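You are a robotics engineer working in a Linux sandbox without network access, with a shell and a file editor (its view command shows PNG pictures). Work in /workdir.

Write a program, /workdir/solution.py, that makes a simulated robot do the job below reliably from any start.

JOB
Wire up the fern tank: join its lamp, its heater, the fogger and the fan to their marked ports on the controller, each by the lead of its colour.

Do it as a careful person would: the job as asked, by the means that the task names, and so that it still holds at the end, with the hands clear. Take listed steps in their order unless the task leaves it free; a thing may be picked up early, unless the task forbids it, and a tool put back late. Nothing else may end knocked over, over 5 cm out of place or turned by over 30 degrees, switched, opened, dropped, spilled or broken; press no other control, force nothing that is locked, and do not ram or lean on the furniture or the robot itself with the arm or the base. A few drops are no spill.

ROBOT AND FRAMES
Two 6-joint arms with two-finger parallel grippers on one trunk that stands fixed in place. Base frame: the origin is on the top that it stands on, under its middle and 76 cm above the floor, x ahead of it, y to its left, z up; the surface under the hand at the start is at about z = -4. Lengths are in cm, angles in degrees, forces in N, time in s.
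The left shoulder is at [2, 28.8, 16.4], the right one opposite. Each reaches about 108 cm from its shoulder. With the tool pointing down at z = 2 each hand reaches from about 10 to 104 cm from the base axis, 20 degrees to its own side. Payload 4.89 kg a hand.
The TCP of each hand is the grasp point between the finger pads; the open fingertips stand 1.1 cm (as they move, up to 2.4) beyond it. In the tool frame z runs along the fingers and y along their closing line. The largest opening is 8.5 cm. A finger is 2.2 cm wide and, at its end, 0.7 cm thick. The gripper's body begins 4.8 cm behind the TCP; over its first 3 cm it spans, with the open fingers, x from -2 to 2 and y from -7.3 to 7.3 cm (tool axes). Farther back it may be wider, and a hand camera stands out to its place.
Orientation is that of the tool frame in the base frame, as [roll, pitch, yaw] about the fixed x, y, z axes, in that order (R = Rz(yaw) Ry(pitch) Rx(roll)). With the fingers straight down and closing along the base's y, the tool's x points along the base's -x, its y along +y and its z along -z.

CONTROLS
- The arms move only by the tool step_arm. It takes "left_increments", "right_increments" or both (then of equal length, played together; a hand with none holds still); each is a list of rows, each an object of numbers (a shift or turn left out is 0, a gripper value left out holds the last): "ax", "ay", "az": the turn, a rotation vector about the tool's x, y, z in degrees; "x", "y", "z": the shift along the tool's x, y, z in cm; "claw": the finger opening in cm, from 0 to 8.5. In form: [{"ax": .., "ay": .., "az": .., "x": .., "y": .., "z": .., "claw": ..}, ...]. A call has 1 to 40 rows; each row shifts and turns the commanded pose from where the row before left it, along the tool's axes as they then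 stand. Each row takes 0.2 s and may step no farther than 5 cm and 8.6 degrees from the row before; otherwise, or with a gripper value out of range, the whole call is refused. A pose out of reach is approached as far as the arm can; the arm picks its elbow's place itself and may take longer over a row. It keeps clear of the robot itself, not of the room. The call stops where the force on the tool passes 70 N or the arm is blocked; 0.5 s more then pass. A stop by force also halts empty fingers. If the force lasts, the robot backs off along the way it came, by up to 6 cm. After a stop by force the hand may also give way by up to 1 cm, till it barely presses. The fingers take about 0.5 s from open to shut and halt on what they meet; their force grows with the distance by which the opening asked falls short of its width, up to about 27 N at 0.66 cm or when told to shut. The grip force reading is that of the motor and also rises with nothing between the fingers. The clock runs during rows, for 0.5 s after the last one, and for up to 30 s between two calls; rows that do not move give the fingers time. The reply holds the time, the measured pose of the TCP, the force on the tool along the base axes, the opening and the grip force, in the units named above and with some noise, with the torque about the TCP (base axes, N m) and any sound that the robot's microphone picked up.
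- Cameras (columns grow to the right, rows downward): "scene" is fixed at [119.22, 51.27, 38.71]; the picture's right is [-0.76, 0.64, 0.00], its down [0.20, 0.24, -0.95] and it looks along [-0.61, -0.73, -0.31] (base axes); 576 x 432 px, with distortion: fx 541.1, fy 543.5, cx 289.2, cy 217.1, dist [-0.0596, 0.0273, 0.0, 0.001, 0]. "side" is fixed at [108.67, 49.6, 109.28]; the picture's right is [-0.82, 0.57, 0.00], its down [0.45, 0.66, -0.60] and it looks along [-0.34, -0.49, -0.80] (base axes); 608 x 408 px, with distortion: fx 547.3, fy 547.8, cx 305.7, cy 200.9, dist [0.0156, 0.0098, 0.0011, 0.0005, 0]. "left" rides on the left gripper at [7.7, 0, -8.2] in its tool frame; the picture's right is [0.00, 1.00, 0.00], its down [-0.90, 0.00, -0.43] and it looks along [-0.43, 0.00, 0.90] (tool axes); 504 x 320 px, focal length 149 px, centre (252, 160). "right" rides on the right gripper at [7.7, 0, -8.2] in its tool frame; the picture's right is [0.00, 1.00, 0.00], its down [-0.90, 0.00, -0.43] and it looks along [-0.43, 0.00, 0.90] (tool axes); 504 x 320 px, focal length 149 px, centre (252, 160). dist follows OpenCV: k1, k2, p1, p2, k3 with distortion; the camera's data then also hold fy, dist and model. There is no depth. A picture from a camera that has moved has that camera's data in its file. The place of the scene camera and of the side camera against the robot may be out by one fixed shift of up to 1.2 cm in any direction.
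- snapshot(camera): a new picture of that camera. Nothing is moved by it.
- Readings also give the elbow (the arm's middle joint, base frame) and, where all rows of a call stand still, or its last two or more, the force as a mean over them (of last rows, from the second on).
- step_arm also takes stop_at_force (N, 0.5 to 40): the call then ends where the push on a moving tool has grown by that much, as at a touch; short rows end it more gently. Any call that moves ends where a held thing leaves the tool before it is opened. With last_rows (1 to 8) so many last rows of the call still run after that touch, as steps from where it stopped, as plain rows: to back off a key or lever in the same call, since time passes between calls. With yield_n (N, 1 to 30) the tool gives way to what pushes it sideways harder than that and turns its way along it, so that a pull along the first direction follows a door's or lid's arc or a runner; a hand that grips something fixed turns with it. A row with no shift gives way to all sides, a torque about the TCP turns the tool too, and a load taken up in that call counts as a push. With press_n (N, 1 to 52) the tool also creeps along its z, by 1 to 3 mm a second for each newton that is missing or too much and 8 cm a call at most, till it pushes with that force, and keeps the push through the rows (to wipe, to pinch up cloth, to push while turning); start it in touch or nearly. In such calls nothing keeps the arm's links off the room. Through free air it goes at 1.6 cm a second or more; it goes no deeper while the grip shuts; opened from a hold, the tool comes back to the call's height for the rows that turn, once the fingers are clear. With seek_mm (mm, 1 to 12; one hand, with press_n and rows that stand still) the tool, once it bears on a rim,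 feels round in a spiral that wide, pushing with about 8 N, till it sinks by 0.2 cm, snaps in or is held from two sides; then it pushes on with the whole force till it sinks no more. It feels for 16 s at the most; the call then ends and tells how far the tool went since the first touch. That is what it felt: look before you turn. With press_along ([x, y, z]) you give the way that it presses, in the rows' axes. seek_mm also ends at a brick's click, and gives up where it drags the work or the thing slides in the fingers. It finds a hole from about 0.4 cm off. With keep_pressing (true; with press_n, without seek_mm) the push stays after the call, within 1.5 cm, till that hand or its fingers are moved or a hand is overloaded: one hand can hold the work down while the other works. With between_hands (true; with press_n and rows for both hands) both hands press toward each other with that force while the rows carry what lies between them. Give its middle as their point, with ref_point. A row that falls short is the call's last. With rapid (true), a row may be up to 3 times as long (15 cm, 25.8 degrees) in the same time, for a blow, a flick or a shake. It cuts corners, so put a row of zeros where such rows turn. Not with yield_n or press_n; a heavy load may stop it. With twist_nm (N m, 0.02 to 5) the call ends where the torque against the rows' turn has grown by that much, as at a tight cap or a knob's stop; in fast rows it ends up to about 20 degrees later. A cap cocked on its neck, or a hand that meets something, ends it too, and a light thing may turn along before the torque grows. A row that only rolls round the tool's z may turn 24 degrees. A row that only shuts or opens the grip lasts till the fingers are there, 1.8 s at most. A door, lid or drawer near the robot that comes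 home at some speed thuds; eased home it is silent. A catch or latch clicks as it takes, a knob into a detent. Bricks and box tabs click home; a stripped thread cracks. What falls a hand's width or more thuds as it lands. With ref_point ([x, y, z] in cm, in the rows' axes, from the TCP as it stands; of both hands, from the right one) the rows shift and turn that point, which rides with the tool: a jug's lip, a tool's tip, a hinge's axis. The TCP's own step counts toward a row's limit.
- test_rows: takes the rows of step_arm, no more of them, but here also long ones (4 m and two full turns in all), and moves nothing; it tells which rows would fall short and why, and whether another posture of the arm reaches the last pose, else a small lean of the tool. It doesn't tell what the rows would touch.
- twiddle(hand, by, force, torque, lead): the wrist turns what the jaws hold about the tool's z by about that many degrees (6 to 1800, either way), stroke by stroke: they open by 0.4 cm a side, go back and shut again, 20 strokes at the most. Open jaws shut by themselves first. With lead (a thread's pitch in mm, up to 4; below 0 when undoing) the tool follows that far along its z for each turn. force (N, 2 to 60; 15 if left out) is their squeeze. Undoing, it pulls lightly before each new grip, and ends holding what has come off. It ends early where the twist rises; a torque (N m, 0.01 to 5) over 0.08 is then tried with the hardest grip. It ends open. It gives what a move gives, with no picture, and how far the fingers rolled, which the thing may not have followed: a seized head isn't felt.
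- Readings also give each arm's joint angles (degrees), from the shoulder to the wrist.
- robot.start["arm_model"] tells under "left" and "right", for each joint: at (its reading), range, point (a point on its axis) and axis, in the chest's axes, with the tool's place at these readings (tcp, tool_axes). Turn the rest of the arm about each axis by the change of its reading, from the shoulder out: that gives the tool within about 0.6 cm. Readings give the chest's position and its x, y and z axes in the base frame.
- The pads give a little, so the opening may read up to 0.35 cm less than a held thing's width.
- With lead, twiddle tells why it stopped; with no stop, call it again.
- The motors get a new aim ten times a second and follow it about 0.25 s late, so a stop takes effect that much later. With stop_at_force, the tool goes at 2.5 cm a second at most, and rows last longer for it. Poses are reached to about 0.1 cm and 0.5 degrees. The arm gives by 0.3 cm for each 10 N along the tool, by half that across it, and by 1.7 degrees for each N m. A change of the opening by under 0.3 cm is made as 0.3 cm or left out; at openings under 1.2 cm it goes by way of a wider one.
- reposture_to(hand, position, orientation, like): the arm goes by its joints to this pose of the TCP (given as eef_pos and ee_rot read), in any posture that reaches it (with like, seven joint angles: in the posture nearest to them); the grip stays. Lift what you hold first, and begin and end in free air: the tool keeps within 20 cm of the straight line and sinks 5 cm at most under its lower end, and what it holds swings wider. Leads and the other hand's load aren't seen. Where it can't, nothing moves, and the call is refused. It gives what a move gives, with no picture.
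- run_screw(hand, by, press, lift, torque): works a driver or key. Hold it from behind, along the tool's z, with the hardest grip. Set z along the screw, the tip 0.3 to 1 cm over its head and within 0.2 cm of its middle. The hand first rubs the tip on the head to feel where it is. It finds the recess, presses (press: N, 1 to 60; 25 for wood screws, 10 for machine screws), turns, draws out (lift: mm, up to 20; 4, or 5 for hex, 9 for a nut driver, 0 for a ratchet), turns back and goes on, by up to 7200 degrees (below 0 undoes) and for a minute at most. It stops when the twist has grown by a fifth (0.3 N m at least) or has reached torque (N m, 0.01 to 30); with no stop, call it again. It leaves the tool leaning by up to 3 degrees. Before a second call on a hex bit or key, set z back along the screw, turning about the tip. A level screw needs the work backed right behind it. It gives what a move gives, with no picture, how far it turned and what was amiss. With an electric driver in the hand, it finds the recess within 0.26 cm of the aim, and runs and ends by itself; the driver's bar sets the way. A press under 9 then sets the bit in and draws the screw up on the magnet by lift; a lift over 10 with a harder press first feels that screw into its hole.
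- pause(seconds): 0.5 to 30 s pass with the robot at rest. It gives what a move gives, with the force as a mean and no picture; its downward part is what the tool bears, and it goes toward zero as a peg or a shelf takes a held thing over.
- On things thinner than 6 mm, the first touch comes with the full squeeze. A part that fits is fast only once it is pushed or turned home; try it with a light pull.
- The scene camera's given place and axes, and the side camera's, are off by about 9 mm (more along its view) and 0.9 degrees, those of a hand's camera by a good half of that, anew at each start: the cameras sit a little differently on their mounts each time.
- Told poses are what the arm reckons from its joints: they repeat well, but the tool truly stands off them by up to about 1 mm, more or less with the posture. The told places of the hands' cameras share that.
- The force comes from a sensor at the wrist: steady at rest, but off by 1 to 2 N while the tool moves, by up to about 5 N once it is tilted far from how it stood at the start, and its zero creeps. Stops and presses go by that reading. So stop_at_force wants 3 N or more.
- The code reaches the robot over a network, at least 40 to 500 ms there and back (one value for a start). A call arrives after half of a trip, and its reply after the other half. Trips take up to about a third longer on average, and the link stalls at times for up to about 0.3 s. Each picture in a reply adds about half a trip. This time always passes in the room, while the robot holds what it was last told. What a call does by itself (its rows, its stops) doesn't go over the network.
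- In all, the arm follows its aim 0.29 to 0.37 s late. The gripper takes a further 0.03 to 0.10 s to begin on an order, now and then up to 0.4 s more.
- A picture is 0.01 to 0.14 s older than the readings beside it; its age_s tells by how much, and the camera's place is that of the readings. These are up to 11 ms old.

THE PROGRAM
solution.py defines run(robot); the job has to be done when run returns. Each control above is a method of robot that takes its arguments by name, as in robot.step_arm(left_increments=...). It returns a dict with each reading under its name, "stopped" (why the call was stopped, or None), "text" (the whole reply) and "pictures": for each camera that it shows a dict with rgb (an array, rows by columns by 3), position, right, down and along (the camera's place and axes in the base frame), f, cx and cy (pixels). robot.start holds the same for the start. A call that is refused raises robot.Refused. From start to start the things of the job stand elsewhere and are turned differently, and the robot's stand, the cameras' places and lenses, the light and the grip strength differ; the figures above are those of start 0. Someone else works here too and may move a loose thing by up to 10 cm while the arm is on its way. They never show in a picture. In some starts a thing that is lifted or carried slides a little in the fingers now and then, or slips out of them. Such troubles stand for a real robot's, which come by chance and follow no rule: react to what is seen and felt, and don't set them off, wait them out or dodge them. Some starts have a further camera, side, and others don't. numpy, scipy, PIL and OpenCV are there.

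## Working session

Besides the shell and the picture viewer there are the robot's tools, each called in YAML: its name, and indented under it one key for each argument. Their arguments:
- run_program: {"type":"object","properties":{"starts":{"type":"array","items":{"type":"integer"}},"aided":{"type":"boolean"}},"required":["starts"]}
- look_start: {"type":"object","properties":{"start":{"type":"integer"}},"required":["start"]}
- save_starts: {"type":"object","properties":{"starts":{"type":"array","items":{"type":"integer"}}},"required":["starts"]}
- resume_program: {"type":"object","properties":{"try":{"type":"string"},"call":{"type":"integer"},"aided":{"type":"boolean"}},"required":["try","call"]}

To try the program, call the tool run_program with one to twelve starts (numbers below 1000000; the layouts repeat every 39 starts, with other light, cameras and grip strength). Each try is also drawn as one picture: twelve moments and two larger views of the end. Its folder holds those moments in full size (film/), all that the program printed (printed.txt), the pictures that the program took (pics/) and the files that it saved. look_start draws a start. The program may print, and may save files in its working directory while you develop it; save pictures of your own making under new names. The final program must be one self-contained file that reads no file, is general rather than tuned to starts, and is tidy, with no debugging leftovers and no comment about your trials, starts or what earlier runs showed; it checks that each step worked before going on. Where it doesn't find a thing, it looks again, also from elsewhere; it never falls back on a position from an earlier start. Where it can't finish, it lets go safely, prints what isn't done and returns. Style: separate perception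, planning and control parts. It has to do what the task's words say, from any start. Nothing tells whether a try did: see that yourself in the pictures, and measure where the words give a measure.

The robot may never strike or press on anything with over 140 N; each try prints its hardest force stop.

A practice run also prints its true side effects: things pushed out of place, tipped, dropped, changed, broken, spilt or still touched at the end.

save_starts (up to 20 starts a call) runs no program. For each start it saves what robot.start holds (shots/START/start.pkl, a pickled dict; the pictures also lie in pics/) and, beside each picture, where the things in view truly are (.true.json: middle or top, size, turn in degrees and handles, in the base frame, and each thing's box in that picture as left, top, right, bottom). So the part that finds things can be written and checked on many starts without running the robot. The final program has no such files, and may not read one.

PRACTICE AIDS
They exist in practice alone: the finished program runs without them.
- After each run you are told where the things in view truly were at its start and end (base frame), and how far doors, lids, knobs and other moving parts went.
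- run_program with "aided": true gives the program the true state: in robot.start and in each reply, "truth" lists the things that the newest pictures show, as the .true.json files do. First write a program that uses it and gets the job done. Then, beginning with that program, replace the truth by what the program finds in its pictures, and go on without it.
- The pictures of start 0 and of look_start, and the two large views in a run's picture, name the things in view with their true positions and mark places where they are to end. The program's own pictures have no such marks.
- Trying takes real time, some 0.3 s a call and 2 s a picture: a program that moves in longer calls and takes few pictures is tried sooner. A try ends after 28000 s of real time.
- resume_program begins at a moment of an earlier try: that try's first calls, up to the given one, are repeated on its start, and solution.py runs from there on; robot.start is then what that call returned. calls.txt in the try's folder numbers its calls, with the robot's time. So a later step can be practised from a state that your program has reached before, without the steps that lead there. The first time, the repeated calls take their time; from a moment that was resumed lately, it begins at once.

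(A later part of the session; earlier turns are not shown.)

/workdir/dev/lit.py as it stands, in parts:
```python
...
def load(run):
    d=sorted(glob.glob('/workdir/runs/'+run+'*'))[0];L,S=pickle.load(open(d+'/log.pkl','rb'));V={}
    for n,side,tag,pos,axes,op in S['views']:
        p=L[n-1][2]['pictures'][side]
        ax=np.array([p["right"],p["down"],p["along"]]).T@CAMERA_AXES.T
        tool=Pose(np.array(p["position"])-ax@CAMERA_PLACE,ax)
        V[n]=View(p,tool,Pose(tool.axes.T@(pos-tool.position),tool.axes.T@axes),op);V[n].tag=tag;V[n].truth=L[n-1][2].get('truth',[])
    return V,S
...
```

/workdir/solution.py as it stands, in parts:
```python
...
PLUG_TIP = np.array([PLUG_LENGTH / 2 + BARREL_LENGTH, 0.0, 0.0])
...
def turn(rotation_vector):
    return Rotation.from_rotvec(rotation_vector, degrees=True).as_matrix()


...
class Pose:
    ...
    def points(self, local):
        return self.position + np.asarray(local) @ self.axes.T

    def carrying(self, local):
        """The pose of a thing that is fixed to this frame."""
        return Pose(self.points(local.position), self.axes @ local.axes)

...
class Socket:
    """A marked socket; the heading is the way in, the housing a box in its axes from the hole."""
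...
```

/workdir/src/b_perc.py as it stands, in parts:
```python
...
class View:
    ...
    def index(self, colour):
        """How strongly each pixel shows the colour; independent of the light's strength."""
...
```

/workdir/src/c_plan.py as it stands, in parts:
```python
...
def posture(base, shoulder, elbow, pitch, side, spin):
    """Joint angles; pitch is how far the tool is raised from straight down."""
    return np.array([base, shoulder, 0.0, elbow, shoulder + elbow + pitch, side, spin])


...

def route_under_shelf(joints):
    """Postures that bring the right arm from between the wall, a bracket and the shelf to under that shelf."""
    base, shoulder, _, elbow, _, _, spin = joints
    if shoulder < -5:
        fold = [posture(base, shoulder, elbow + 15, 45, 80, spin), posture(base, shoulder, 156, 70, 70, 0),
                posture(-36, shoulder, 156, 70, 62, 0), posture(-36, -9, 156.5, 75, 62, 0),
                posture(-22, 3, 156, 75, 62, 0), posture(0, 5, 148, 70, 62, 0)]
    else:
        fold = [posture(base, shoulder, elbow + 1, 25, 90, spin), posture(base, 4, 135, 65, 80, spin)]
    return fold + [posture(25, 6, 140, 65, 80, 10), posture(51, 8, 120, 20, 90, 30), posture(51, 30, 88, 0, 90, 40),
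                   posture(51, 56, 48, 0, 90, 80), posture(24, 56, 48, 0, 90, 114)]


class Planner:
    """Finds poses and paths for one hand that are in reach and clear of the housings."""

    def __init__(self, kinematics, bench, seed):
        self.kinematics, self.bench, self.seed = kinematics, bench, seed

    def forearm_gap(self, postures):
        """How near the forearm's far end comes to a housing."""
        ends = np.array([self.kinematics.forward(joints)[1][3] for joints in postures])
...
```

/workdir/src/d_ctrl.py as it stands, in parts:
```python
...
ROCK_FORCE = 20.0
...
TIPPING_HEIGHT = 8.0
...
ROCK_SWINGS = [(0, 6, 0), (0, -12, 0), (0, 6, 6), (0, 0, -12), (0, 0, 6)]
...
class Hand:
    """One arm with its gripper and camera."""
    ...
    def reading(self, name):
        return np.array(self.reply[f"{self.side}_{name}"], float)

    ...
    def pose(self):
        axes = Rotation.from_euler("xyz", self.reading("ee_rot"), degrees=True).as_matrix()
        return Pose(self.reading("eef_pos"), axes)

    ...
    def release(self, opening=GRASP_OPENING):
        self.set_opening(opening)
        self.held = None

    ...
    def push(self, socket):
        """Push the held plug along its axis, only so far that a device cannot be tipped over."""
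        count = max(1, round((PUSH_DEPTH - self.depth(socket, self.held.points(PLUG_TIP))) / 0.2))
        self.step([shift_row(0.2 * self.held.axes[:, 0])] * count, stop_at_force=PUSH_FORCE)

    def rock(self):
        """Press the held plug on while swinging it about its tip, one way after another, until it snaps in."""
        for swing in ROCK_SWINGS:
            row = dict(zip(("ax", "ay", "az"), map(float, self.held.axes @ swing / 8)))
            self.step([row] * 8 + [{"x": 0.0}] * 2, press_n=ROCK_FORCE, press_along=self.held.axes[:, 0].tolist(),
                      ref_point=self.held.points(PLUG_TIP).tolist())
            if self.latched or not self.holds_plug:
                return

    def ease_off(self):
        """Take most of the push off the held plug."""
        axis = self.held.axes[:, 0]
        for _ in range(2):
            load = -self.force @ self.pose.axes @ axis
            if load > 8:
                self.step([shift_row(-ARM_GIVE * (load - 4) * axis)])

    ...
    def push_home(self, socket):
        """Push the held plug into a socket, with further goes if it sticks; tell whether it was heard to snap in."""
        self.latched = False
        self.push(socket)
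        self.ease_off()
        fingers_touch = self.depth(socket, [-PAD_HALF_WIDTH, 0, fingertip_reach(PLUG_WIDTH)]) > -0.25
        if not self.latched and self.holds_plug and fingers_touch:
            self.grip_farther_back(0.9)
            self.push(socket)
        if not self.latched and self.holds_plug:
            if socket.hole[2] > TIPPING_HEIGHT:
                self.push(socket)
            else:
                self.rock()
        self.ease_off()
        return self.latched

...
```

```bash
cd /workdir && python - <<'E'
import re
p='src/c_plan.py';s=open(p).read()
old=s[s.index('def route_under_shelf'):s.index('class Planner')]
new='''def route_under_shelf(joints):
    """Postures that bring the right arm from between the wall, a bracket and the shelf to under that shelf."""
    base, shoulder, _, elbow, _, _, spin = joints
    route = []
    if shoulder + elbow < 92:
        # The wrist stands as high as the shelf: it first backs away and sinks.
        route += [posture(base + 4, shoulder - 4, bend, 0, 90, spin) for bend in (elbow + 8, 136)]
        elbow = 130
    if shoulder < -5:
        route += [posture(base, shoulder, elbow + 15, 45, 80, spin), posture(base, shoulder, 156, 70, 70, 0),
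                  posture(-36, shoulder, 156, 70, 62, 0), posture(-36, -9, 156.5, 75, 62, 0),
                  posture(-22, 3, 156, 75, 62, 0), posture(0, 5, 148, 70, 62, 0)]
    else:
        route += [posture(base, shoulder, elbow + 1, 25, 90, spin), posture(base, 4, 135, 65, 80, spin)]
    return route + [posture(25, 6, 140, 65, 80, 10), posture(51, 8, 120, 20, 90, 30), posture(51, 30, 88, 0, 90, 40),
                    posture(51, 56, 48, 0, 90, 80), posture(24, 56, 48, 0, 90, 114)]


'''
open(p,'w').write(s.replace(old,new))
E
cat dev/spy.py; cat dev/lg.py; cat dev/c.py; cat dev/pushes.py; python dev/lg.py 045_start147 70 95 yellow
```

```text
# ---- development harness ----
import pickle,traceback,time
np.set_printoptions(precision=1,suppress=True,linewidth=170)
def _f(a): return ','.join(f'{v:.1f}' for v in np.ravel(a))
class Spy:
    def __init__(s,r): s.r=r;s.start=r.start;s.Refused=r.Refused;s.log=[];s.T={};s.truth=[];s.tag='';s.t=0;s.job=None;s.inh=None;s.dev={};s.slid=[]
    def __getattr__(s,n):
        def f(**k):
            o=getattr(s.r,n)(**k);s.log.append((n,k,o,s.tag));s.truth=o.get('truth',[]);s.t=o.get('t',s.t)
            for t in s.truth:
                s.T[t['name']]=t
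                if t['name'] in('fogger','airing fan','controller','fern tank','climate set board'):
                    c=np.append(t['centre'],t['yaw']);p=s.dev.setdefault(t['name'],c)
                    if np.abs(c-p)[:3].max()>.9 or abs(wrap(c[3]-p[3]))>4: print(f' MOVED #{len(s.log)}',s.tag,t['name'],_f(c-p));s.dev[t['name']]=c
            if n=='step_arm':
                if o.get('heard') or o['stopped'] or 'leant' in o['text']:
                    if not('stop_at_force' in k and o.get('heard')=='snap'): print(f' ! #{len(s.log)}',s.tag,o.get('heard') or '',str(o['stopped'] or '').replace('stopped in ','')[:7],'leant'*('leant' in o['text']))
                h=s.job and(s.job.left if 'left_increments' in k else s.job.right)
                if h and h.held is not None:
                    P=Pose(np.array(o[h.side+'_eef_pos']),Rotation.from_euler('xyz',o[h.side+'_ee_rot'],degrees=True).as_matrix()).carrying(h.held);t=_near(s,h.colour,P.position)
                    if t:
                        e=np.append((t['centre']-P.position)@P.axes,abs(t['tilt']-90)-abs(np.degrees(np.arcsin(P.axes[2,0]))))
                        if 'stop_at_force' not in k and o[h.side+'_width']<2 and np.abs((e-(s.inh if s.inh is not None else 0))/[.45,.3,.25,6]).max()>1: s.inh=e;s.slid.append(f'SLID #{len(s.log)} {s.tag} {_f(e)}')
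                        if s.inh is None: s.inh=e
                elif h: s.inh=None
            return o
        return f
def _near(spy,c,p):
    P=[t for t in spy.truth if t['name']==c+' barrel plug']
    return min(P,key=lambda t:np.linalg.norm(t['centre']-p)) if P else None
def _wrap(cls,name,after=None):
    f=getattr(cls,name)
    def g(self,*a,**k):
        old=SPY.tag;SPY.tag=name
        try: r=f(self,*a,**k)
        finally: SPY.tag=old
        if after: after(self,a,r)
        return r
    setattr(cls,name,g)
_run=run
def run(robot):
    global SPY
    SPY=spy=Spy(robot);S={'views':[],'notes':spy.slid}
    look=Hand.look
    def look2(h):
        v=look(h);S['views'].append((len(spy.log),h.side,spy.tag,v.position,v.axes,h.opening));return v
    Hand.look=look2
    def note(*a): S['notes'].append(f'#{len(spy.log)} {spy.t:.0f}s '+' '.join(map(str,a)))
    def made(j,a,r): spy.job=j
    def found(j,a,r):
        p=r[0]
        if p is None: return
        t=_near(spy,p.colour,p.middle);e=t and (t['centre']-p.middle)@level(p.heading)
        note('found',p.colour,_f(j.bench.local(p.middle)[:2]),f'{wrap(p.heading-j.bench.heading):.0f} sc {p.score:.2f}',t and (_f(e),t['tilt']))
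        if t and(np.abs(e).max()>.5 or abs(t['tilt']-90)>5): S['notes'][-1]+=' ODD'
    def picked(j,a,r): note('held',r,_f(a[0].held.position),a[0].opening,spy.inh is not None and _f(spy.inh))
    def inserted(j,a,r):
        s=a[1];t=_near(spy,s.colour,s.hole);note('in',s.name,t and (_f((t['centre']-s.hole)@level(s.heading)),t['tilt']))
    def sighted(j,a,r):
        t=spy.T.get('controller');S['bench']=(j.bench.origin,j.bench.heading)
        if t: note('sighted',a[0].side,_f(a[0].mount.position),_f(turn_between(CAMERA_AXES,a[0].mount.axes)),'ports',_f((np.mean([s.hole for s in j.bench.ports.values()],0)-t['centre'])@level(t['yaw']-180)-[0,5,-.1]))
    _wrap(Job,'__init__',made);_wrap(Job,'sight_in',sighted);_wrap(Job,'lay_down',lambda j,a,r:note('laid',_f(j.bench.local(r))))
    _wrap(Job,'drag_clear',lambda j,a,r:print(f' DRAG #{len(spy.log)}'));_wrap(Job,'inspect');_wrap(Job,'aim');_wrap(Job,'draw_out');_wrap(Job,'park');_wrap(Job,'find',found);_wrap(Job,'pick',picked);_wrap(Job,'insert',inserted)
    try: _run(spy)
    except Exception: print(traceback.format_exc()[-400:])
    finally:
        print('end',spy.t,'s',len(spy.log),'calls; filled',spy.job.bench and sum(s.filled for s in spy.job.bench.sockets))
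        open('notes.txt','w').write('\n'.join(S['notes'])+'\n')
        pickle.dump((spy.log,S),open('log.pkl','wb'))
"""python dev/lg.py run lo hi [colour]: calls of a run"""
import sys,glob,pickle,numpy as np
d=sorted(glob.glob('/workdir/runs/'+sys.argv[1]+'*'))[0];L,S=pickle.load(open(d+'/log.pkl','rb'));c=sys.argv[4] if len(sys.argv)>4 else None
h='left'
for i,(n,k,o,tag) in enumerate(L,1):
    if n=='step_arm': h='left' if 'left_increments' in k else 'right'
    if int(sys.argv[2])<=i<=int(sys.argv[3]):
        P=[t for t in o.get('truth',[]) if c and t['name']==c+' barrel plug']
        p=min(P,key=lambda t:np.linalg.norm(np.array(t['centre'])-o.get(h+'_eef_pos',last))) if P else None
        if n=='snapshot': print(i,'snap',p and (p['centre'],p['tilt']));continue
        last=o[h+'_eef_pos']
        print(i,tag,len(k.get(h+'_increments',[])),{a:b for a,b in k.items() if 'incr' not in a and a!='press_along'},o['t'],*[o.get(h+'_'+a) for a in('eef_pos','ee_rot','contact_force','torque','width')],o.get('heard') or '',o.get(f'the {h} tool went since the first touch',''),(o['stopped'] or '')[:90],p and (p['centre'],p['tilt']))
    elif n=='step_arm': last=o[h+'_eef_pos']
"""python dev/c.py run cols scale call... : montage of the snapshots of these calls (lo:hi allowed)"""
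import sys,glob,pickle
from PIL import Image,ImageDraw
import numpy as np
d=sorted(glob.glob('/workdir/runs/'+sys.argv[1]+'*'))[0];cols=int(sys.argv[2]);k=float(sys.argv[3]);L,S=pickle.load(open(d+'/log.pkl','rb'));I=[]
for a in sys.argv[4:]:
    if a[0]=='f':
        f=glob.glob(d+'/film/%02d_*'%int(a[1:]))[0];I.append((Image.open(f).convert('RGB'),f.split('/')[-1]));continue
    lo,hi=map(int,(a+':'+a).split(':')[:2])
    for i in range(lo,min(hi,len(L))+1):
        n,kw,o,tag=L[i-1]
        if n=='snapshot': I.append((Image.fromarray(np.asarray(o['pictures'][kw['camera']]['rgb'])[...,:3].astype('u1')),f'{i} {tag}'))
I=[(i.resize((int(i.width*k),int(i.height*k)),Image.BICUBIC),t) for i,t in I]
w=max(i.width for i,_ in I);h=max(i.height for i,_ in I);M=Image.new('RGB',(w*min(cols,len(I)),h*((len(I)+cols-1)//cols)))
for n,(i,t) in enumerate(I):
    ImageDraw.Draw(i).text((3,3),t,fill='white',stroke_width=1,stroke_fill='black');M.paste(i,((n%cols)*w,(n//cols)*h))
M.save('/workdir/dev/z.png')
import sys,glob,pickle,numpy as np
for d in sorted(glob.glob('/workdir/runs/'+sys.argv[1]+'*')):
    L,S=pickle.load(open(d+'/log.pkl','rb'));out=[]
    for i,(n,k,o,tag) in enumerate(L,1):
        if n=='step_arm' and tag=='insert' and k.get('stop_at_force')==18:
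            h='left' if 'left_increments' in k else 'right'
            out.append(f"{h[0]}{o[h+'_contact_force'][1]:.0f}/{o[h+'_contact_force'][2]:.0f}{'s' if 'snap' in str(o.get('heard')) else '-'}{(o['stopped'] or '')[15:17].strip()}/{len(k[h+'_increments'])}")
    print(d[-12:],' '.join(out))
70 snap ([95.6, -14.6, -2.3], 90)
71 pick 4 {} 128.4 [94.56, -14.34, 4.25] [179.7, 29.8, 173.2] [-2.6, 1.6, -0.3] [-0.21, -0.39, -0.1] 2.81    ([95.6, -14.6, -2.3], 90)
72 snap ([95.6, -14.6, -2.3], 90)
73 pick 4 {} 130.3 [94.67, -14.57, 4.26] [-179.8, 29.8, -178.2] [-2.0, 2.0, -0.6] [-0.28, -0.31, -0.16] 2.81    ([95.6, -14.6, -2.3], 90)
74 snap ([95.6, -14.6, -2.3], 90)
75 pick 5 {} 132.4 [94.66, -14.52, 0.68] [-179.9, 30.2, 179.2] [-2.2, 1.4, -0.5] [-0.2, -0.35, -0.07] 2.81    ([95.6, -14.6, -2.3], 90)
76 pick 6 {'stop_at_force': 5.0} 134.4 [94.7, -14.52, -0.27] [-179.9, 30.2, 179.2] [-1.8, 1.6, -0.4] [-0.2, -0.29, -0.11] 2.81    ([95.6, -14.6, -2.3], 90)
77 pick 1 {} 135.5 [94.7, -14.52, -0.26] [-179.9, 30.2, 179.2] [-1.9, 2.0, -0.6] [-0.23, -0.31, -0.15] 1.33    ([95.6, -14.5, -2.3], 90)
78 pick 6 {} 137.5 [94.79, -14.51, 4.16] [-179.9, 29.7, 179.2] [-2.2, 2.0, -1.4] [-0.25, -0.35, -0.14] 1.33    ([95.7, -14.5, 2.1], 89)
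79 aim 8 {} 139.9 [94.8, -14.65, 19.38] [179.7, 30.1, 178.9] [-1.9, 1.5, -1.1] [-0.19, -0.35, -0.13] 1.33    ([95.7, -14.6, 17.3], 89)
80 aim 16 {} 144.0 [93.9, -16.59, 20.12] [151.6, 27.4, 74.6] [-1.4, 1.6, -1.6] [-0.24, -0.25, 0.01] 1.33    ([94.8, -17.5, 18.3], 90)
81 snap ([94.8, -17.5, 18.2], 90)
82 aim 6 {} 146.2 [87.4, -16.51, 18.07] [168.5, 29.5, 82.7] [-0.3, 0.8, -1.3] [-0.14, -0.11, 0.0] 1.33    ([87.7, -17.4, 16.0], 89)
83 snap ([87.7, -17.4, 16.0], 89)
84 insert 9 {} 149.2 [91.99, -17.69, 15.3] [151.5, 27.2, 74.5] [-0.4, 1.8, -1.3] [-0.25, -0.12, -0.05] 1.28    ([92.9, -18.7, 13.4], 95)
85 insert 18 {'stop_at_force': 18.0} 152.9 [91.78, -19.39, 15.22] [151.8, 26.3, 74.9] [-2.2, 6.8, -4.6] [-0.09, -0.16, -0.01] 1.28   stopped in row 16 (right hand): the force on the tool changed by as much as was asked; the ([92.7, -20.3, 13.3], 94)
86 insert 9 {'stop_at_force': 18.0} 155.3 [91.77, -19.63, 15.4] [151.8, 26.2, 75.1] [-2.3, 7.0, -3.2] [-0.04, -0.18, 0.01] 1.28   stopped in row 9 (right hand): the force on the tool changed by as much as was asked; the  ([92.7, -20.5, 13.4], 94)
87 insert 10 {'stop_at_force': 8.0} 156.9 [91.83, -19.08, 15.17] [151.9, 27.2, 74.5] [-1.2, 6.2, -3.2] [-0.03, -0.14, 0.01] 1.28   stopped in row 5 (right hand): the force on the tool changed by as much as was asked; the  ([92.7, -20.0, 13.2], 95)
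88 insert 3 {} 158.3 [91.86, -19.08, 15.17] [152.0, 27.2, 74.2] [-7.1, 5.4, -5.8] [0.06, -0.01, -0.16] 1.28    ([92.7, -20.0, 13.2], 95)
89 insert 11 {'stop_at_force': 18.0} 161.2 [91.75, -19.77, 15.57] [151.9, 26.3, 74.9] [-0.7, 6.2, -4.3] [-0.06, -0.25, 0.08] 1.28   stopped in row 11 (right hand): the force on the tool changed by as much as was asked; the ([92.6, -20.7, 13.6], 94)
90 insert 7 {'stop_at_force': 18.0} 163.5 [91.69, -19.97, 15.71] [151.7, 25.6, 75.4] [0.2, 6.1, -2.9] [-0.02, -0.23, 0.16] 1.28   stopped in row 7 (right hand): the force on the tool changed by as much as was asked; the  ([92.6, -20.9, 13.7], 93)
91 insert 1 {} 165.2 [91.68, -19.84, 15.72] [151.7, 25.4, 75.5] [-1.5, 4.0, -2.1] [-0.18, -0.18, 0.02] 2.35    ([92.6, -20.0, 13.2], 94)
92 insert 5 {} 166.9 [92.1, -17.5, 18.56] [151.9, 28.1, 74.0] [-1.3, 1.3, -1.3] [-0.23, -0.26, 0.03] 2.35    ([92.7, -20.0, 13.3], 92)
93 park 5 {} 168.8 [87.47, -13.02, 20.05] [162.3, 29.2, 79.6] [-0.6, 0.2, -1.4] [-0.08, -0.18, 0.03] 2.35    ([92.7, -20.0, 13.3], 92)
94 park 17 {} 172.9 [92.1, -0.02, 23.7] [132.7, -18.2, 91.8] [-2.2, 2.6, -0.3] [-0.27, -0.27, -0.36] 2.35    ([92.7, -20.0, 13.3], 92)
95 park 17 {} 177.1 [101.51, -35.27, 23.63] [133.0, -18.3, 70.1] [-2.4, 2.9, -0.3] [-0.27, -0.27, -0.29] 2.35    ([92.7, -20.0, 13.3], 92)
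```

```bash
cd /workdir && cat runs/045_start147/notes.txt | head -30; grep -H SLID runs/04[2-5]*/notes.txt | sed 's/runs.//;s/.notes.txt//' | head -80; grep -h "in lamp" runs/04[2-5]*/notes.txt | cut -d' ' -f3- | tr '\n' ' '
```

```text
#19 26s sighted left 7.6,-0.0,-7.5 0.0,0.7,-0.2 ports 0.0,-0.1,-0.1
#44 83s sighted right 8.3,0.3,-7.4 0.5,0.0,-0.2 ports 0.2,0.0,-0.0
#48 88s found red 20.1,15.6 1 sc 0.75 ('-0.2,-0.1,0.1', 90)
#55 101s held True -0.0,-0.0,2.5 1.28 -0.2,0.0,0.0,-0.4
#63 117s in heater ('-1.2,-0.1,-0.0', 90)
#67 121s found yellow 20.3,8.7 3 sc 0.65 ('-0.2,-0.0,0.1', 90)
#78 138s held True -0.1,0.0,2.5 1.33 -0.4,0.0,0.0,0.5
#92 167s in lamp ('-2.3,-0.1,-0.0', 92)
#100 187s found yellow -21.3,8.8 -164 sc 0.61 ('-0.0,0.0,0.1', 90)
#107 199s held True -0.1,-0.0,2.5 1.33 -0.0,0.0,0.0,-0.0
#115 214s in controller's lamp port ('-1.4,0.0,0.0', 90)
#119 219s found red -25.4,14.7 -171 sc 0.72 ('0.0,0.0,0.1', 90)
#126 231s held True -0.0,-0.0,2.5 1.33 0.1,-0.0,0.1,-0.4
#134 246s in controller's heater port ('-1.4,0.0,0.0', 90)
#138 252s found green -36.1,10.5 -178 sc 0.85 ('-0.0,-0.0,0.1', 90)
#145 264s held True -0.0,0.0,2.5 1.28 -0.0,-0.1,0.0,-0.6
#155 285s laid -42.0,12.9,-2.2
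#159 290s found green -14.0,13.7 -61 sc 0.84 ('0.1,-0.0,0.1', 90)
#165 299s held True -0.1,-0.0,2.5 1.33 0.0,0.0,0.0,1.0
#173 313s in controller's fan port ('-1.5,0.0,0.0', 89)
#177 318s found blue -35.9,3.6 -179 sc 0.83 ('-0.0,-0.0,0.1', 90)
#189 336s found blue -35.3,0.8 -159 sc 0.61 ('0.5,-0.1,0.1', 90) ODD
#199 355s found blue -35.4,7.9 -143 sc 0.85 ('-0.0,0.0,0.1', 90)
#205 366s held True -0.1,-0.0,2.5 1.33 -0.0,0.0,0.0,0.7
#215 387s laid -32.0,9.0,-2.2
#219 392s found blue -13.8,12.5 -30 sc 0.85 ('0.0,0.0,0.1', 90)
#225 402s held True -0.0,-0.0,2.5 1.33 0.0,-0.0,0.0,0.4
#233 417s in controller's fogger port ('-1.4,0.0,0.0', 90)
#237 422s found blue -31.8,6.4 -124 sc 0.86 ('-0.0,0.0,0.1', 90)
#244 433s held True -0.1,-0.0,2.5 1.33 0.0,-0.0,0.1,-0.0
042_start28:SLID #196 lay_down -0.0,-0.0,0.0,1.9
042_start4:SLID #200 lay_down 0.1,-0.1,0.0,2.3
043_start117:SLID #196 lay_down -0.0,-0.1,-0.1,3.9
043_start118:SLID #178 lay_down 0.2,-0.0,0.1,3.3
043_start120:SLID #103 lay_down 0.2,0.0,0.1,-2.7
043_start124:SLID #183 lay_down 0.2,-0.1,-0.1,4.5
043_start127:SLID #198 lay_down 0.4,0.0,-0.1,3.0
043_start128:SLID #139 lay_down 0.1,0.0,-0.1,5.9
043_start128:SLID #174 lay_down 0.2,-0.0,-0.0,3.9
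043_start130:SLID #200 lay_down -0.0,-0.1,0.0,3.7
044_start133:SLID #176 lay_down 0.2,-0.1,-0.0,2.5
044_start134:SLID #194 pick 0.1,-0.1,-0.0,-6.4
044_start134:SLID #197 lay_down 0.2,-0.0,-0.0,5.7
044_start139:SLID #114 aim -0.0,-0.1,-0.1,6.9
044_start139:SLID #120 insert 0.1,-0.0,-0.1,-6.9
044_start139:SLID #121 insert -0.0,-0.0,-0.1,6.9
044_start139:SLID #182 lay_down 0.1,-0.2,-0.0,4.9
044_start140:SLID #174 lay_down 0.2,0.0,-0.0,3.3
044_start141:SLID #174 lay_down 0.3,0.0,-0.1,4.1
044_start142:SLID #178 lay_down -0.0,-0.0,0.1,3.6
045_start125:SLID #189 pick 0.1,-0.1,-0.1,-6.4
045_start125:SLID #192 lay_down 0.1,-0.1,-0.1,5.7
045_start149:SLID #189 pick 0.6,-0.3,0.0,-4.0
045_start149:SLID #192 lay_down 0.5,-0.2,-0.1,3.2
045_start152:SLID #178 lay_down 0.1,0.0,-0.1,4.2
in lamp ('-1.6,-0.1,0.0', 90) in lamp ('-1.5,-0.0,-0.1', 92) in lamp ('-1.6,-0.0,0.1', 90) in lamp ('-1.5,-0.1,0.0', 89) in lamp ('-1.3,0.0,0.0', 90) in lamp ('-1.4,-0.1,0.1', 90) in lamp ('-1.5,0.1,0.1', 90) in lamp ('-1.4,-0.1,0.0', 90) in lamp ('-1.2,0.0,0.0', 90) in lamp ('-1.3,-0.1,-0.0', 90) in lamp ('-1.4,0.0,-0.1', 89) in lamp ('-1.6,-0.1,-0.1', 91) in lamp ('-1.3,0.1,-0.0', 89) in lamp ('-1.4,0.1,-0.1', 90) in lamp ('-1.5,-0.0,-0.1', 90) in lamp ('-1.4,-0.1,0.1', 90) in lamp ('-1.4,-0.1,-0.0', 91) in lamp ('-1.4,-0.0,0.0', 90) in lamp ('-1.4,-0.1,0.0', 90) in lamp ('-1.3,-0.0,0.0', 90) in lamp ('-1.4,-0.0,0.1', 91) in lamp ('-1.5,0.0,-0.0', 89) in lamp ('-1.3,0.0,-0.2', 89) in lamp ('-1.5,0.1,0.0', 90) in lamp ('-1.3,0.0,0.0', 90) in lamp ('-1.5,-0.0,-0.0', 89) in lamp ('-1.2,0.0,-0.1', 89) in lamp ('-1.5,-0.0,0.0', 89) in lamp ('-1.4,0.1,-0.0', 90) in lamp ('-1.5,-0.0,-0.0', 90) in lamp ('-1.4,-0.0,0.0', 90) in lamp ('-1.4,-0.0,-0.0', 89) in lamp ('-1.7,-0.1,-0.1', 89) in lamp ('-2.3,-0.1,-0.0',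 92) in lamp ('-1.4,0.1,-0.1', 89) in lamp ('-1.5,-0.1,0.1', 90) in lamp ('-1.5,0.1,0.0', 90) in lamp ('-1.4,0.1,0.1', 90) in lamp ('-1.5,0.0,-0.1', 90) in lamp ('-1.4,-0.1,0.0', 90) in lamp ('-1.4,-0.1,-0.1', 90) 
```

```bash
cd /workdir && cat > dev/tk.py <<'E'
"""python dev/tk.py run lo hi name: truth of a thing during calls"""
import sys,glob,pickle,numpy as np
d=sorted(glob.glob('/workdir/runs/'+sys.argv[1]+'*'))[0];L,S=pickle.load(open(d+'/log.pkl','rb'))
for i,(n,k,o,tag) in enumerate(L,1):
    if int(sys.argv[2])<=i<=int(sys.argv[3]):
        print(i,tag,[{a:b for a,b in t.items() if a not in('name','size','box','boxes')} for t in o.get('truth',[]) if t['name']==sys.argv[4]])
        if len(sys.argv)>5 and n=='step_arm': print(o['text'][:int(sys.argv[5])])
E
python dev/tk.py 045_start147 83 92 "fern tank"; python - <<'E'
import pickle
L,S=pickle.load(open('/workdir/runs/045_start147/log.pkl','rb'))
print(L[84][2]['text']); print([t['name'] for t in L[84][2]['truth']])
E
python dev/pushes.py 045; python dev/c.py 045_start147 2 1.6 81 83
```

```text
83 aim [{'centre': [98.0, -27.2, 6.5], 'yaw': -180.0, 'tilt': 0, 'foot_top_z': [-3.0, 16.0]}]
84 insert [{'centre': [98.0, -27.2, 6.5], 'yaw': -180.0, 'tilt': 0, 'foot_top_z': [-3.0, 16.0]}]
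85 insert [{'centre': [98.0, -27.2, 6.5], 'yaw': 180.0, 'tilt': 0, 'foot_top_z': [-3.0, 16.0]}]
86 insert [{'centre': [98.0, -27.3, 6.6], 'yaw': 180.0, 'tilt': 1, 'foot_top_z': [-3.0, 16.2]}]
87 insert [{'centre': [98.0, -27.1, 6.5], 'yaw': 180.0, 'tilt': 0, 'foot_top_z': [-3.0, 16.0]}]
88 insert [{'centre': [98.0, -27.1, 6.5], 'yaw': 180.0, 'tilt': 0, 'foot_top_z': [-3.0, 16.0]}]
89 insert [{'centre': [98.0, -27.4, 6.7], 'yaw': 180.0, 'tilt': 2, 'foot_top_z': [-3.0, 16.4]}]
90 insert [{'centre': [98.0, -27.5, 6.7], 'yaw': 180.0, 'tilt': 3, 'foot_top_z': [-3.0, 16.5]}]
91 insert [{'centre': [98.0, -27.0, 6.5], 'yaw': 180.0, 'tilt': 0, 'foot_top_z': [-3.0, 16.0]}]
92 insert [{'centre': [98.0, -27.0, 6.5], 'yaw': 180.0, 'tilt': 0, 'foot_top_z': [-3.0, 16.0]}]
t: 152.9
left_eef_pos: [45.17, 54.98, 27.96]
left_ee_rot: [-179.9, 0.2, -180.0]
left_contact_force: [0.1, -0.7, 0.5]
left_torque: [0.09, 0.01, 0.0]
left_width: 2.0
left_finger_force: 0.0
left_joint angles: [-37.4, -13.4, 0.0, 111.6, 98.3, 89.8, -37.5]
left_elbow: [-1.41, 35.5, 57.8]
right_eef_pos: [91.78, -19.39, 15.22]
right_ee_rot: [151.8, 26.3, 74.9]
right_contact_force: [-2.2, 6.8, -4.6]
right_torque: [-0.09, -0.16, -0.01]
right_width: 1.28
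right_finger_force: 36.4
right_joint angles: [15.1, 56.8, 0.0, 44.8, 116.6, 125.1, 108.7]
right_elbow: [40.1, -32.09, 39.69]
right joints allow a turn about the tool's z of: [60.0, -280.0]
chest position: [-0.02, 0.01, 16.4]
chest axes: [[1.0, -0.0001, -0.0001], [0.0001, 1.0, 0.0], [0.0001, 0.0, 1.0]]
stopped in row 16 (right hand): the force on the tool changed by as much as was asked; the commanded pose now lies on the row's line, as far along as the tool got
['blue lead', 'blue barrel plug', 'blue barrel plug', 'yellow lead', 'yellow barrel plug', 'yellow barrel plug', 'green lead', 'green barrel plug', 'green barrel plug', 'red lead', 'red barrel plug', 'red barrel plug', 'fern tank', 'controller', 'climate set board', 'yellow t-shirt']
045_start125 r3/-3s16/17 r4/-1s16/17 l1/-0s16/18 l3/-0s16/17 l1/0s15/17 l2/-1s15/18 l18/2s/17 l2/-1s15/18
045_start137 r-0/-1s18/18 r4/-3s17/17 l2/-2s16/18 l2/-2s16/17 l2/-1s15/18 l1/-1s14/17 l16/3s/17 l1/-1s15/17
045_start146 r1/-1s16/18 r5/-2s17/17 l0/0s14/18 l1/-0s14/17 l-0/0s15/18 l2/-3s15/18 l1/-0s14/18 l1/-0s13/18
045_start147 r1/-1s18/18 r7/-5-16/18 r7/-3-9/9 r6/-4-11/11 r6/-3-7/7 l0/1s15/17 l0/1s14/17 l0/1s14/17 l1/1s14/18 l1/0s14/17 l0/-1s15/17
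045_start148 r2/-3s16/17 r5/-4s18/18 l1/-0s15/18 l2/-2s14/17 l1/-1s15/18 l1/-1s15/18 l1/0s15/18 l1/-0s14/18
045_start149 r0/0s17/18 r2/-1s16/17 l-2/1s15/17 l-2/1s14/17 l-0/-0s14/17 l1/-1s14/18 l0/2s15/18 l1/-1s14/17
045_start151 r0/2s15/18 r4/-0s17/18 l2/-0s15/18 l3/-1s15/17 l0/-1s14/18 l2/-1s15/18 l-2/-1s15/18 l2/0s14/18
045_start152 r0/-3s16/17 r3/-4s17/18 l2/1s16/17 l2/0s15/17 l2/0s14/17 l2/0s14/18 l2/-0s15/17 l-1/-1s14/17
045_start153 r1/-3s16/17 r4/-2s17/17 l3/-0s15/18 l2/-1s14/18 l3/-1s14/17 l3/-0s14/18 l4/-1s15/18 l3/-0s15/17
045_start154 r1/-1s17/18 r4/-1s17/17 l1/-1s15/17 l2/-1s14/17 l2/-1s15/17 l2/-1s15/18 l2/-2s15/18 l2/-1s14/18
045_start155 r-1/1s18/18 r2/-0s17/17 l1/1s15/17 l2/-0s15/18 l1/-2s15/18 l1/-2s15/18 l1/0s14/17 l0/0s14/17
045_start168 
```

View /workdir/dev/z.png

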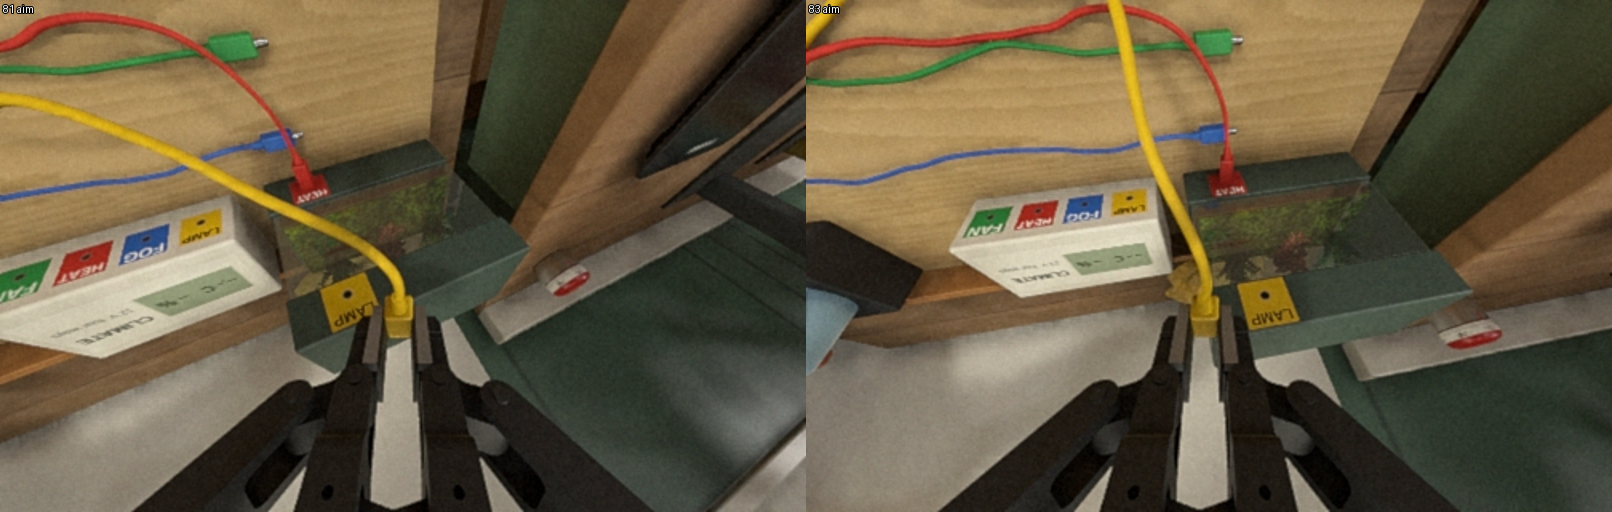

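```bash
cd /workdir && sed -n 80,90p runs/045_start147/calls.txt | cut -c1-200; ls runs/045_start147; cat dev/exp1.py | head -40; cat dev/fault.py; cat dev/fault2.py; cat dev/fault3.py; cat dev/mk dev/mkf
```

```text
80 144.0 s step_arm
81 144.2 s snapshot
82 146.2 s step_arm
83 146.4 s snapshot
84 149.2 s step_arm
85 152.9 s step_arm
86 155.3 s step_arm
87 156.9 s step_arm
88 158.3 s step_arm
89 161.2 s step_arm
90 163.5 s step_arm
calls.txt
film
film.png
log.pkl
notes.txt
pics
printed.txt
solution.py

import pickle
np.set_printoptions(precision=2,suppress=True,linewidth=170)
class Spy:
    def __init__(s,r): s.r=r;s.start=r.start;s.Refused=r.Refused;s.log=[];s.T={}
    def __getattr__(s,n):
        def f(**k):
            o=getattr(s.r,n)(**k);s.log.append((n,k,o));s.truth=o.get('truth',[])
            for t in s.truth: s.T[t['name']]=t
            return o
        return f
def plugs(spy,c): return [(t['centre'],t.get('tilt')) for t in spy.truth if t['name']==c+' barrel plug']
def run(robot):
    spy=Spy(robot)
    try: go(spy)
    finally: pickle.dump((spy.log,SAVE),open('log.pkl','wb'))
SAVE={}
def txt(h): return ' | '.join(l for l in h.reply['text'].split('\n') if not l.startswith(('left_','right_','chest')))
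def go(robot):
    L=Hand(robot,'left',100)
    L.follow([Pose(np.array([55,12,20.]),grip(-90,0))]);print('cal',L.calibrate(),L.mount[0]);SAVE['mount']=L.mount
    views=[]
    for x in (45,62,79):
        L.follow([Pose(np.array([x,2,12.]),grip(-90,42))]);views.append(L.look())
    labels={c:[Socket(c,*f) for f in find_labels(views,c,[15,-45,-1.2],[110,-8,15],[-90],2)] for c in DEVICES}
    print({c:[s.hole for s in v] for c,v in labels.items()})
    B=Bench(labels);print(B.origin,B.heading)
    L.planner=P=Planner(L.kinematics,B,L.joints)
    for c in ('red','yellow'):
        views=[]
        for a in (-26,-20):
            L.travel(P.reachable(B.place(a,15,9),B.heading-90,8));views.append(L.look())
        for s in B.sockets: print(s.name,measure_socket(views,s,1.5),s.hole)
        F=find_plugs(views,c,B,B.place(-32,10,0),15);print(F,plugs(robot,c))
        pose,above,w=P.grasp(F[0]);L.set_opening(w);L.travel(above)
        v=L.look();plug=fit_plug([v],c,F[0].middle);print(plug)
        pose,above,w=P.grasp(plug);print('down',L.follow([pose.shifted(.8*UP)],1.5),L.follow([pose],.3,stop_at_force=5),L.reading('contact_force'),L.pose.position-pose.position)
        L.look();L.set_opening(0);print('shut',L.opening,L.reading('finger_force'),L.reading('contact_force'))
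        held=Pose(L.pose.axes.T@(plug.middle-L.pose.position)*[1,0,1],L.pose.axes.T@level(plug.heading));print(held)
        L.follow([above],1.5);v=L.look();print('lifted',plugs(robot,c),v.tool.points(held.position),L.opening,L.reading('contact_force'))

# ---- fault injection (development only) ----
_run2=run
def run(robot):
    rng=np.random.default_rng(int(abs(robot.start['left_eef_pos'][0]*100+robot.start['right_eef_pos'][1]*1000))+SEED)
    step=Hand.step
    def step2(h,rows,**k):
        if h.holds_plug and not k and len(rows)>3 and 'x' in rows[0] and rng.random()<P_DROP:
            step(h,rows[:rng.integers(2,len(rows)+1)]);print(f' DROP #{len(SPY.log)}',SPY.tag,h.colour,_f(h.planner.bench.local(h.pose.position)))
            held,h.held=h.held,None;step(h,[{'claw':2.2}]);step(h,[{'claw':0.}]);h.held=held
            return 'the held thing left the tool'
        return step(h,rows,**k)
    Hand.step=step2
    pick=Job.pick
    def pick2(j,h,plug,views):
        if rng.random()<P_MOVE:
            d=rng.uniform(-7,7,3)*[1,.3,0];plug.middle=plug.middle+d;print(' FAKE MOVE',plug.colour,_f(d))
        r=pick(j,h,plug,views)
        if rng.random()<P_SLIDE:
            d=rng.normal(0,[.35,0,.3,6]);h.held=Pose(h.held.points(d[:3]),h.held.axes@turn([0,d[3],0]));print(' FAKE SLIDE',plug.colour,_f(d))
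        return r
    Job.pick=pick2
    global blend_fits
    bf=blend_fits
    def bf2(a,b):
        p=bf(a,b)
        if rng.random()<P_LEAD: p.middle=p.middle+.85*level(p.heading)[:,0];print(f' FAKE LEAD #{len(SPY.log)}',p.colour)
        return p
    blend_fits=bf2
    con=Job.aim;done=set()
    def con2(j,h,s):
        if s.name in DEV and s.name not in done:
            done.add(s.name);j.bench.move_device(s,s.hole+level(j.bench.heading)@[*DEV[s.name][:2],0],s.heading+DEV[s.name][2]);print(' FAKE DEVICE',s.name)
        return con(j,h,s)
    Job.aim=con2
    _run2(robot)

_run3=run
def run(robot):
    global find_bench,calibrate_mount
    fb,cm=find_bench,calibrate_mount;n=[0];fails=1+int(abs(robot.start['left_eef_pos'][0]*100))%2
    def fb2(v):
        n[0]+=1;b=fb(v);print(' survey',n[0],b is not None);return b if n[0]>fails else None
    def cm2(v):
        m,q=cm(v);print(' cal %.2f'%q,_f(m.position));return m,q/10
    find_bench,calibrate_mount=fb2,cm2
    _run3(robot)

_run3=run
def run(robot):
    global blend_fits
    aim=Job.aim;seen=set();sg=1 if int(abs(robot.start['left_eef_pos'][0]*100))%2 else -1
    def aim2(j,h,s):
        aim(j,h,s)
        if s.name in seen: s.heading=j.bench.heading-90
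        elif s.name in YAW: s.heading+=sg*YAW[s.name];print(' FAKE YAW',s.name,sg*YAW[s.name],len(SPY.log))
        seen.add(s.name)
    Job.aim=aim2
    bf=blend_fits;led=set()
    def bf2(a,b):
        p=bf(a,b)
        if p.colour in LEAD and p.colour not in led: led.add(p.colour);p.middle=p.middle+.98*level(p.heading)[:,0];print(f' FAKE LEAD #{len(SPY.log)}',p.colour)
        return p
    blend_fits=bf2
    db=Hand.draw_back
    def db2(h,p,u):
        r=db(h,p,u);print(' DRAW',len(SPY.log),r,_f(h.force-u));return r
    Hand.draw_back=db2
    _run3(robot)
#!/bin/sh
cd /workdir; cat src/[a-e]_*.py dev/spy.py > solution.py; python -c "import solution"
#!/bin/bash
cd /workdir; (cat src/[a-e]_*.py dev/spy.py; echo "$1"; cat dev/fault.py) > solution.py
```

```bash
cd /workdir && cp -r src old/src_045 && python - <<'E'
p='src/d_ctrl.py';s=open(p).read()
old=s[s.index('    def rock(self):'):s.index('    def ease_off')]
new='''    def rock(self, socket):
        """Swing the held plug about its tip, one way after another, and press it on until it snaps in."""
        tip, axis = self.held.points(PLUG_TIP).tolist(), self.held.axes[:, 0].tolist()
        for swing in ROCK_SWINGS:
            if self.latched or not self.holds_plug:
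                return
            rows = [dict(zip(("ax", "ay", "az"), map(float, self.held.axes @ swing / 8)))] * 8
            if socket.hole[2] < TIPPING_HEIGHT:
                self.step(rows + [{"x": 0.0}] * 2, ref_point=tip, press_n=ROCK_FORCE, press_along=axis)
            else:
                self.step(rows, ref_point=tip)
                self.push(socket)
                self.ease_off()

'''
s=s.replace(old,new)
old=s[s.index('        if not self.latched and self.holds_plug:\n            if socket.hole[2] >'):s.index('        self.ease_off()\n        return self.latched')]
s=s.replace(old,'        self.rock(socket)\n')
open(p,'w').write(s)
E
sed -n '/def rock/,/def draw_back/p' src/d_ctrl.py
cat > dev/exp2.py <<'E'

np.set_printoptions(precision=2,suppress=True,linewidth=170)
def run(robot):
    h=Hand(robot,'right',45.2)
    h.held=Pose(np.array([-0.1,0,2.5]),np.diag([-1.0,1.0,-1.0])@turn([0,30,0]))
    s=Socket('yellow',np.array([92.75,-22.3,13.3]),-90.)
    step=Hand.step
    def st(h,rows,**k):
        r=step(h,rows,**k);T=h.reply.get('truth',[])
        P=[t for t in T if t['name']=='yellow barrel plug'];p=P and min(P,key=lambda t:np.linalg.norm(t['centre']-s.hole))
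        K=[(t['centre'],t['tilt']) for t in T if t['name']=='fern tank']
        print(len(rows),list(k)[:1],h.pose.position,h.reading('ee_rot'),h.force,h.reply.get('heard'),str(r)[:18],p and(p['centre'],p['tilt']),K)
        return r
    Hand.step=st
    print(h.pose.carrying(h.held).position,h.pose.carrying(h.held).axes[:,0])
    h.latched=False
    h.ease_off();h.rock(s);h.ease_off();print(h.latched)
    h.release(2.4)
E
cat src/[a-e]_*.py dev/exp2.py > solution.py
```

```text
    def rock(self, socket):
        """Swing the held plug about its tip, one way after another, and press it on until it snaps in."""
        tip, axis = self.held.points(PLUG_TIP).tolist(), self.held.axes[:, 0].tolist()
        for swing in ROCK_SWINGS:
            if self.latched or not self.holds_plug:
                return
            rows = [dict(zip(("ax", "ay", "az"), map(float, self.held.axes @ swing / 8)))] * 8
            if socket.hole[2] < TIPPING_HEIGHT:
                self.step(rows + [{"x": 0.0}] * 2, ref_point=tip, press_n=ROCK_FORCE, press_along=axis)
            else:
                self.step(rows, ref_point=tip)
                self.push(socket)
                self.ease_off()

    def ease_off(self):
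        """Take most of the push off the held plug."""
        axis = self.held.axes[:, 0]
        for _ in range(2):
            load = -self.force @ self.pose.axes @ axis
            if load > 8:
                self.step([shift_row(-ARM_GIVE * (load - 4) * axis)])

    def grip_farther_back(self, distance):
        """Shift the fingers back along a plug that stands in its socket."""
        self.set_opening(PLUG_WIDTH + 0.6)
        self.step([shift_row(-distance / 2 * self.held.axes[:, 0])] * 2)
        self.set_opening(0)

    def push_home(self, socket):
        """Push the held plug into a socket, with further goes if it sticks; tell whether it was heard to snap in."""
        self.latched = False
        self.push(socket)
        self.ease_off()
        fingers_touch = self.depth(socket, [-PAD_HALF_WIDTH, 0, fingertip_reach(PLUG_WIDTH)]) > -0.25
        if not self.latched and self.holds_plug and fingers_touch:
            self.grip_farther_back(0.9)
            self.push(socket)
        self.rock(socket)
        self.ease_off()
        return self.latched

    def draw_back(self, poses, unloaded):
```

resume_program:
  try: "045_start147"
  call: 85
  aided: true

```text
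start 147: the program ran to its end; ended at 164 s after 7 calls; force stops 0; side effects: none; picture: runs/051_start147/film.png
truly, at the start (base frame, cm): blue lead middle [65.5, -18.0, -2.7]; blue barrel plug middle [91.6, -18.0, -2.3], turned 77.0 degrees; blue barrel plug middle [39.4, -18.0, -2.3], turned -77.0 degrees; yellow lead middle [69.5, -14.5, -2.7]; yellow barrel plug middle [95.6, -14.6, -2.3], turned 79.0 degrees; yellow barrel plug middle [43.4, -14.6, -2.3], turned -77.0 degrees; green lead middle [65.5, -11.2, -2.7]; green barrel plug middle [91.6, -11.2, -2.3], turned 84.0 degrees; green barrel plug middle [39.4, -11.2, -2.3], turned -79.0 degrees; red lead middle [69.5, -7.8, -2.7]; red barrel plug middle [95.6, -7.8, -2.3], turned 84.0 degrees; red barrel plug middle [43.4, -7.8, -2.3], turned -72.0 degrees; airing fan middle [35.0, -27.2, 3.9], turned -180.0 degrees; fogger middle [47.5, -27.2, 6.0], turned -180.0 degrees; plant guide card middle [-12.1, -23.3, 6.8], turned 82.0 degrees
truly, at the end (base frame, cm): blue lead middle [65.5, -18.0, -2.7]; blue barrel plug middle [91.6, -18.0, -2.3], turned -83.0 degrees; blue barrel plug middle [39.4, -18.0, -2.3], turned 85.0 degrees; yellow lead middle [77.8, -10.8, 2.3]; yellow barrel plug middle [92.6, -20.7, 13.4], turned 1.0 degrees; yellow barrel plug middle [54.2, -13.3, -2.3], turned 145.0 degrees; green lead middle [65.5, -11.1, -2.7]; green barrel plug middle [91.6, -11.2, -2.3], turned -81.0 degrees; green barrel plug middle [39.4, -11.2, -2.3], turned 97.0 degrees; red lead middle [74.4, -10.7, -2.0]; red barrel plug middle [92.6, -20.7, -0.4], turned 2.0 degrees; red barrel plug middle [49.4, -7.4, -2.3], turned 145.0 degrees; fern tank middle [98.0, -27.1,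 6.5], turned 180.0 degrees; controller middle [75.5, -27.2, 0.5], turned 180.0 degrees; climate set board middle [67.5, -19.2, -1.2], turned 180.0 degrees; yellow t-shirt middle [92.9, -46.0, -0.8], its own corners (two of the hem, then the upper outer ends) [[92.5, -38.1, -3.9], [93.3, -45.3, -3.9], [83.1, -50.9, -3.9], [100.6, -40.5, -3.9]], the middle of its top edge [90.7, -54.4, -3.5], 20% lying open
[ 92.65 -20.72  13.3 ] [-0.02 -1.   -0.01]
8 ['ref_point'] [ 91.67 -19.62  15.53] [153.2  21.4  77.9] [-1.8  7.  -3.5] None None ([92.6, -20.3, 13.5], 89) [([98.0, -27.2, 6.5], 0)]
9 ['stop_at_force'] [ 91.63 -20.54  15.79] [153.1  20.7  78.5] [-3.4 23.2  1.7] snap None ([92.6, -21.2, 13.8], 88) [([98.0, -27.4, 6.7], 2)]
1 [] [ 91.66 -20.55  15.8 ] [153.   21.3  77.9] [-4.4 10.4  1.6] None None ([92.6, -21.3, 13.8], 89) [([98.0, -27.5, 6.7], 2)]
1 [] [ 91.67 -20.44  15.74] [153.1  21.4  77.9] [-4.4  9.2  0.6] None None ([92.6, -21.1, 13.7], 89) [([98.0, -27.4, 6.6], 2)]
1 [] [ 91.67 -20.29  15.66] [153.2  21.5  78. ] [-4.1  8.2 -0.2] None None ([92.6, -21.0, 13.6], 89) [([98.0, -27.3, 6.6], 1)]
1 [] [ 91.68 -20.17  15.59] [153.2  21.5  78. ] [-4.1  7.8 -1.1] None None ([92.6, -20.9, 13.6], 89) [([98.0, -27.3, 6.6], 1)]
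True
1 [] [ 91.66 -19.98  15.47] [153.3  21.2  78.3] [-1.1  1.2 -0.9] None None ([92.6, -20.7, 13.4], 89) [([98.0, -27.1, 6.5], 0)]
```

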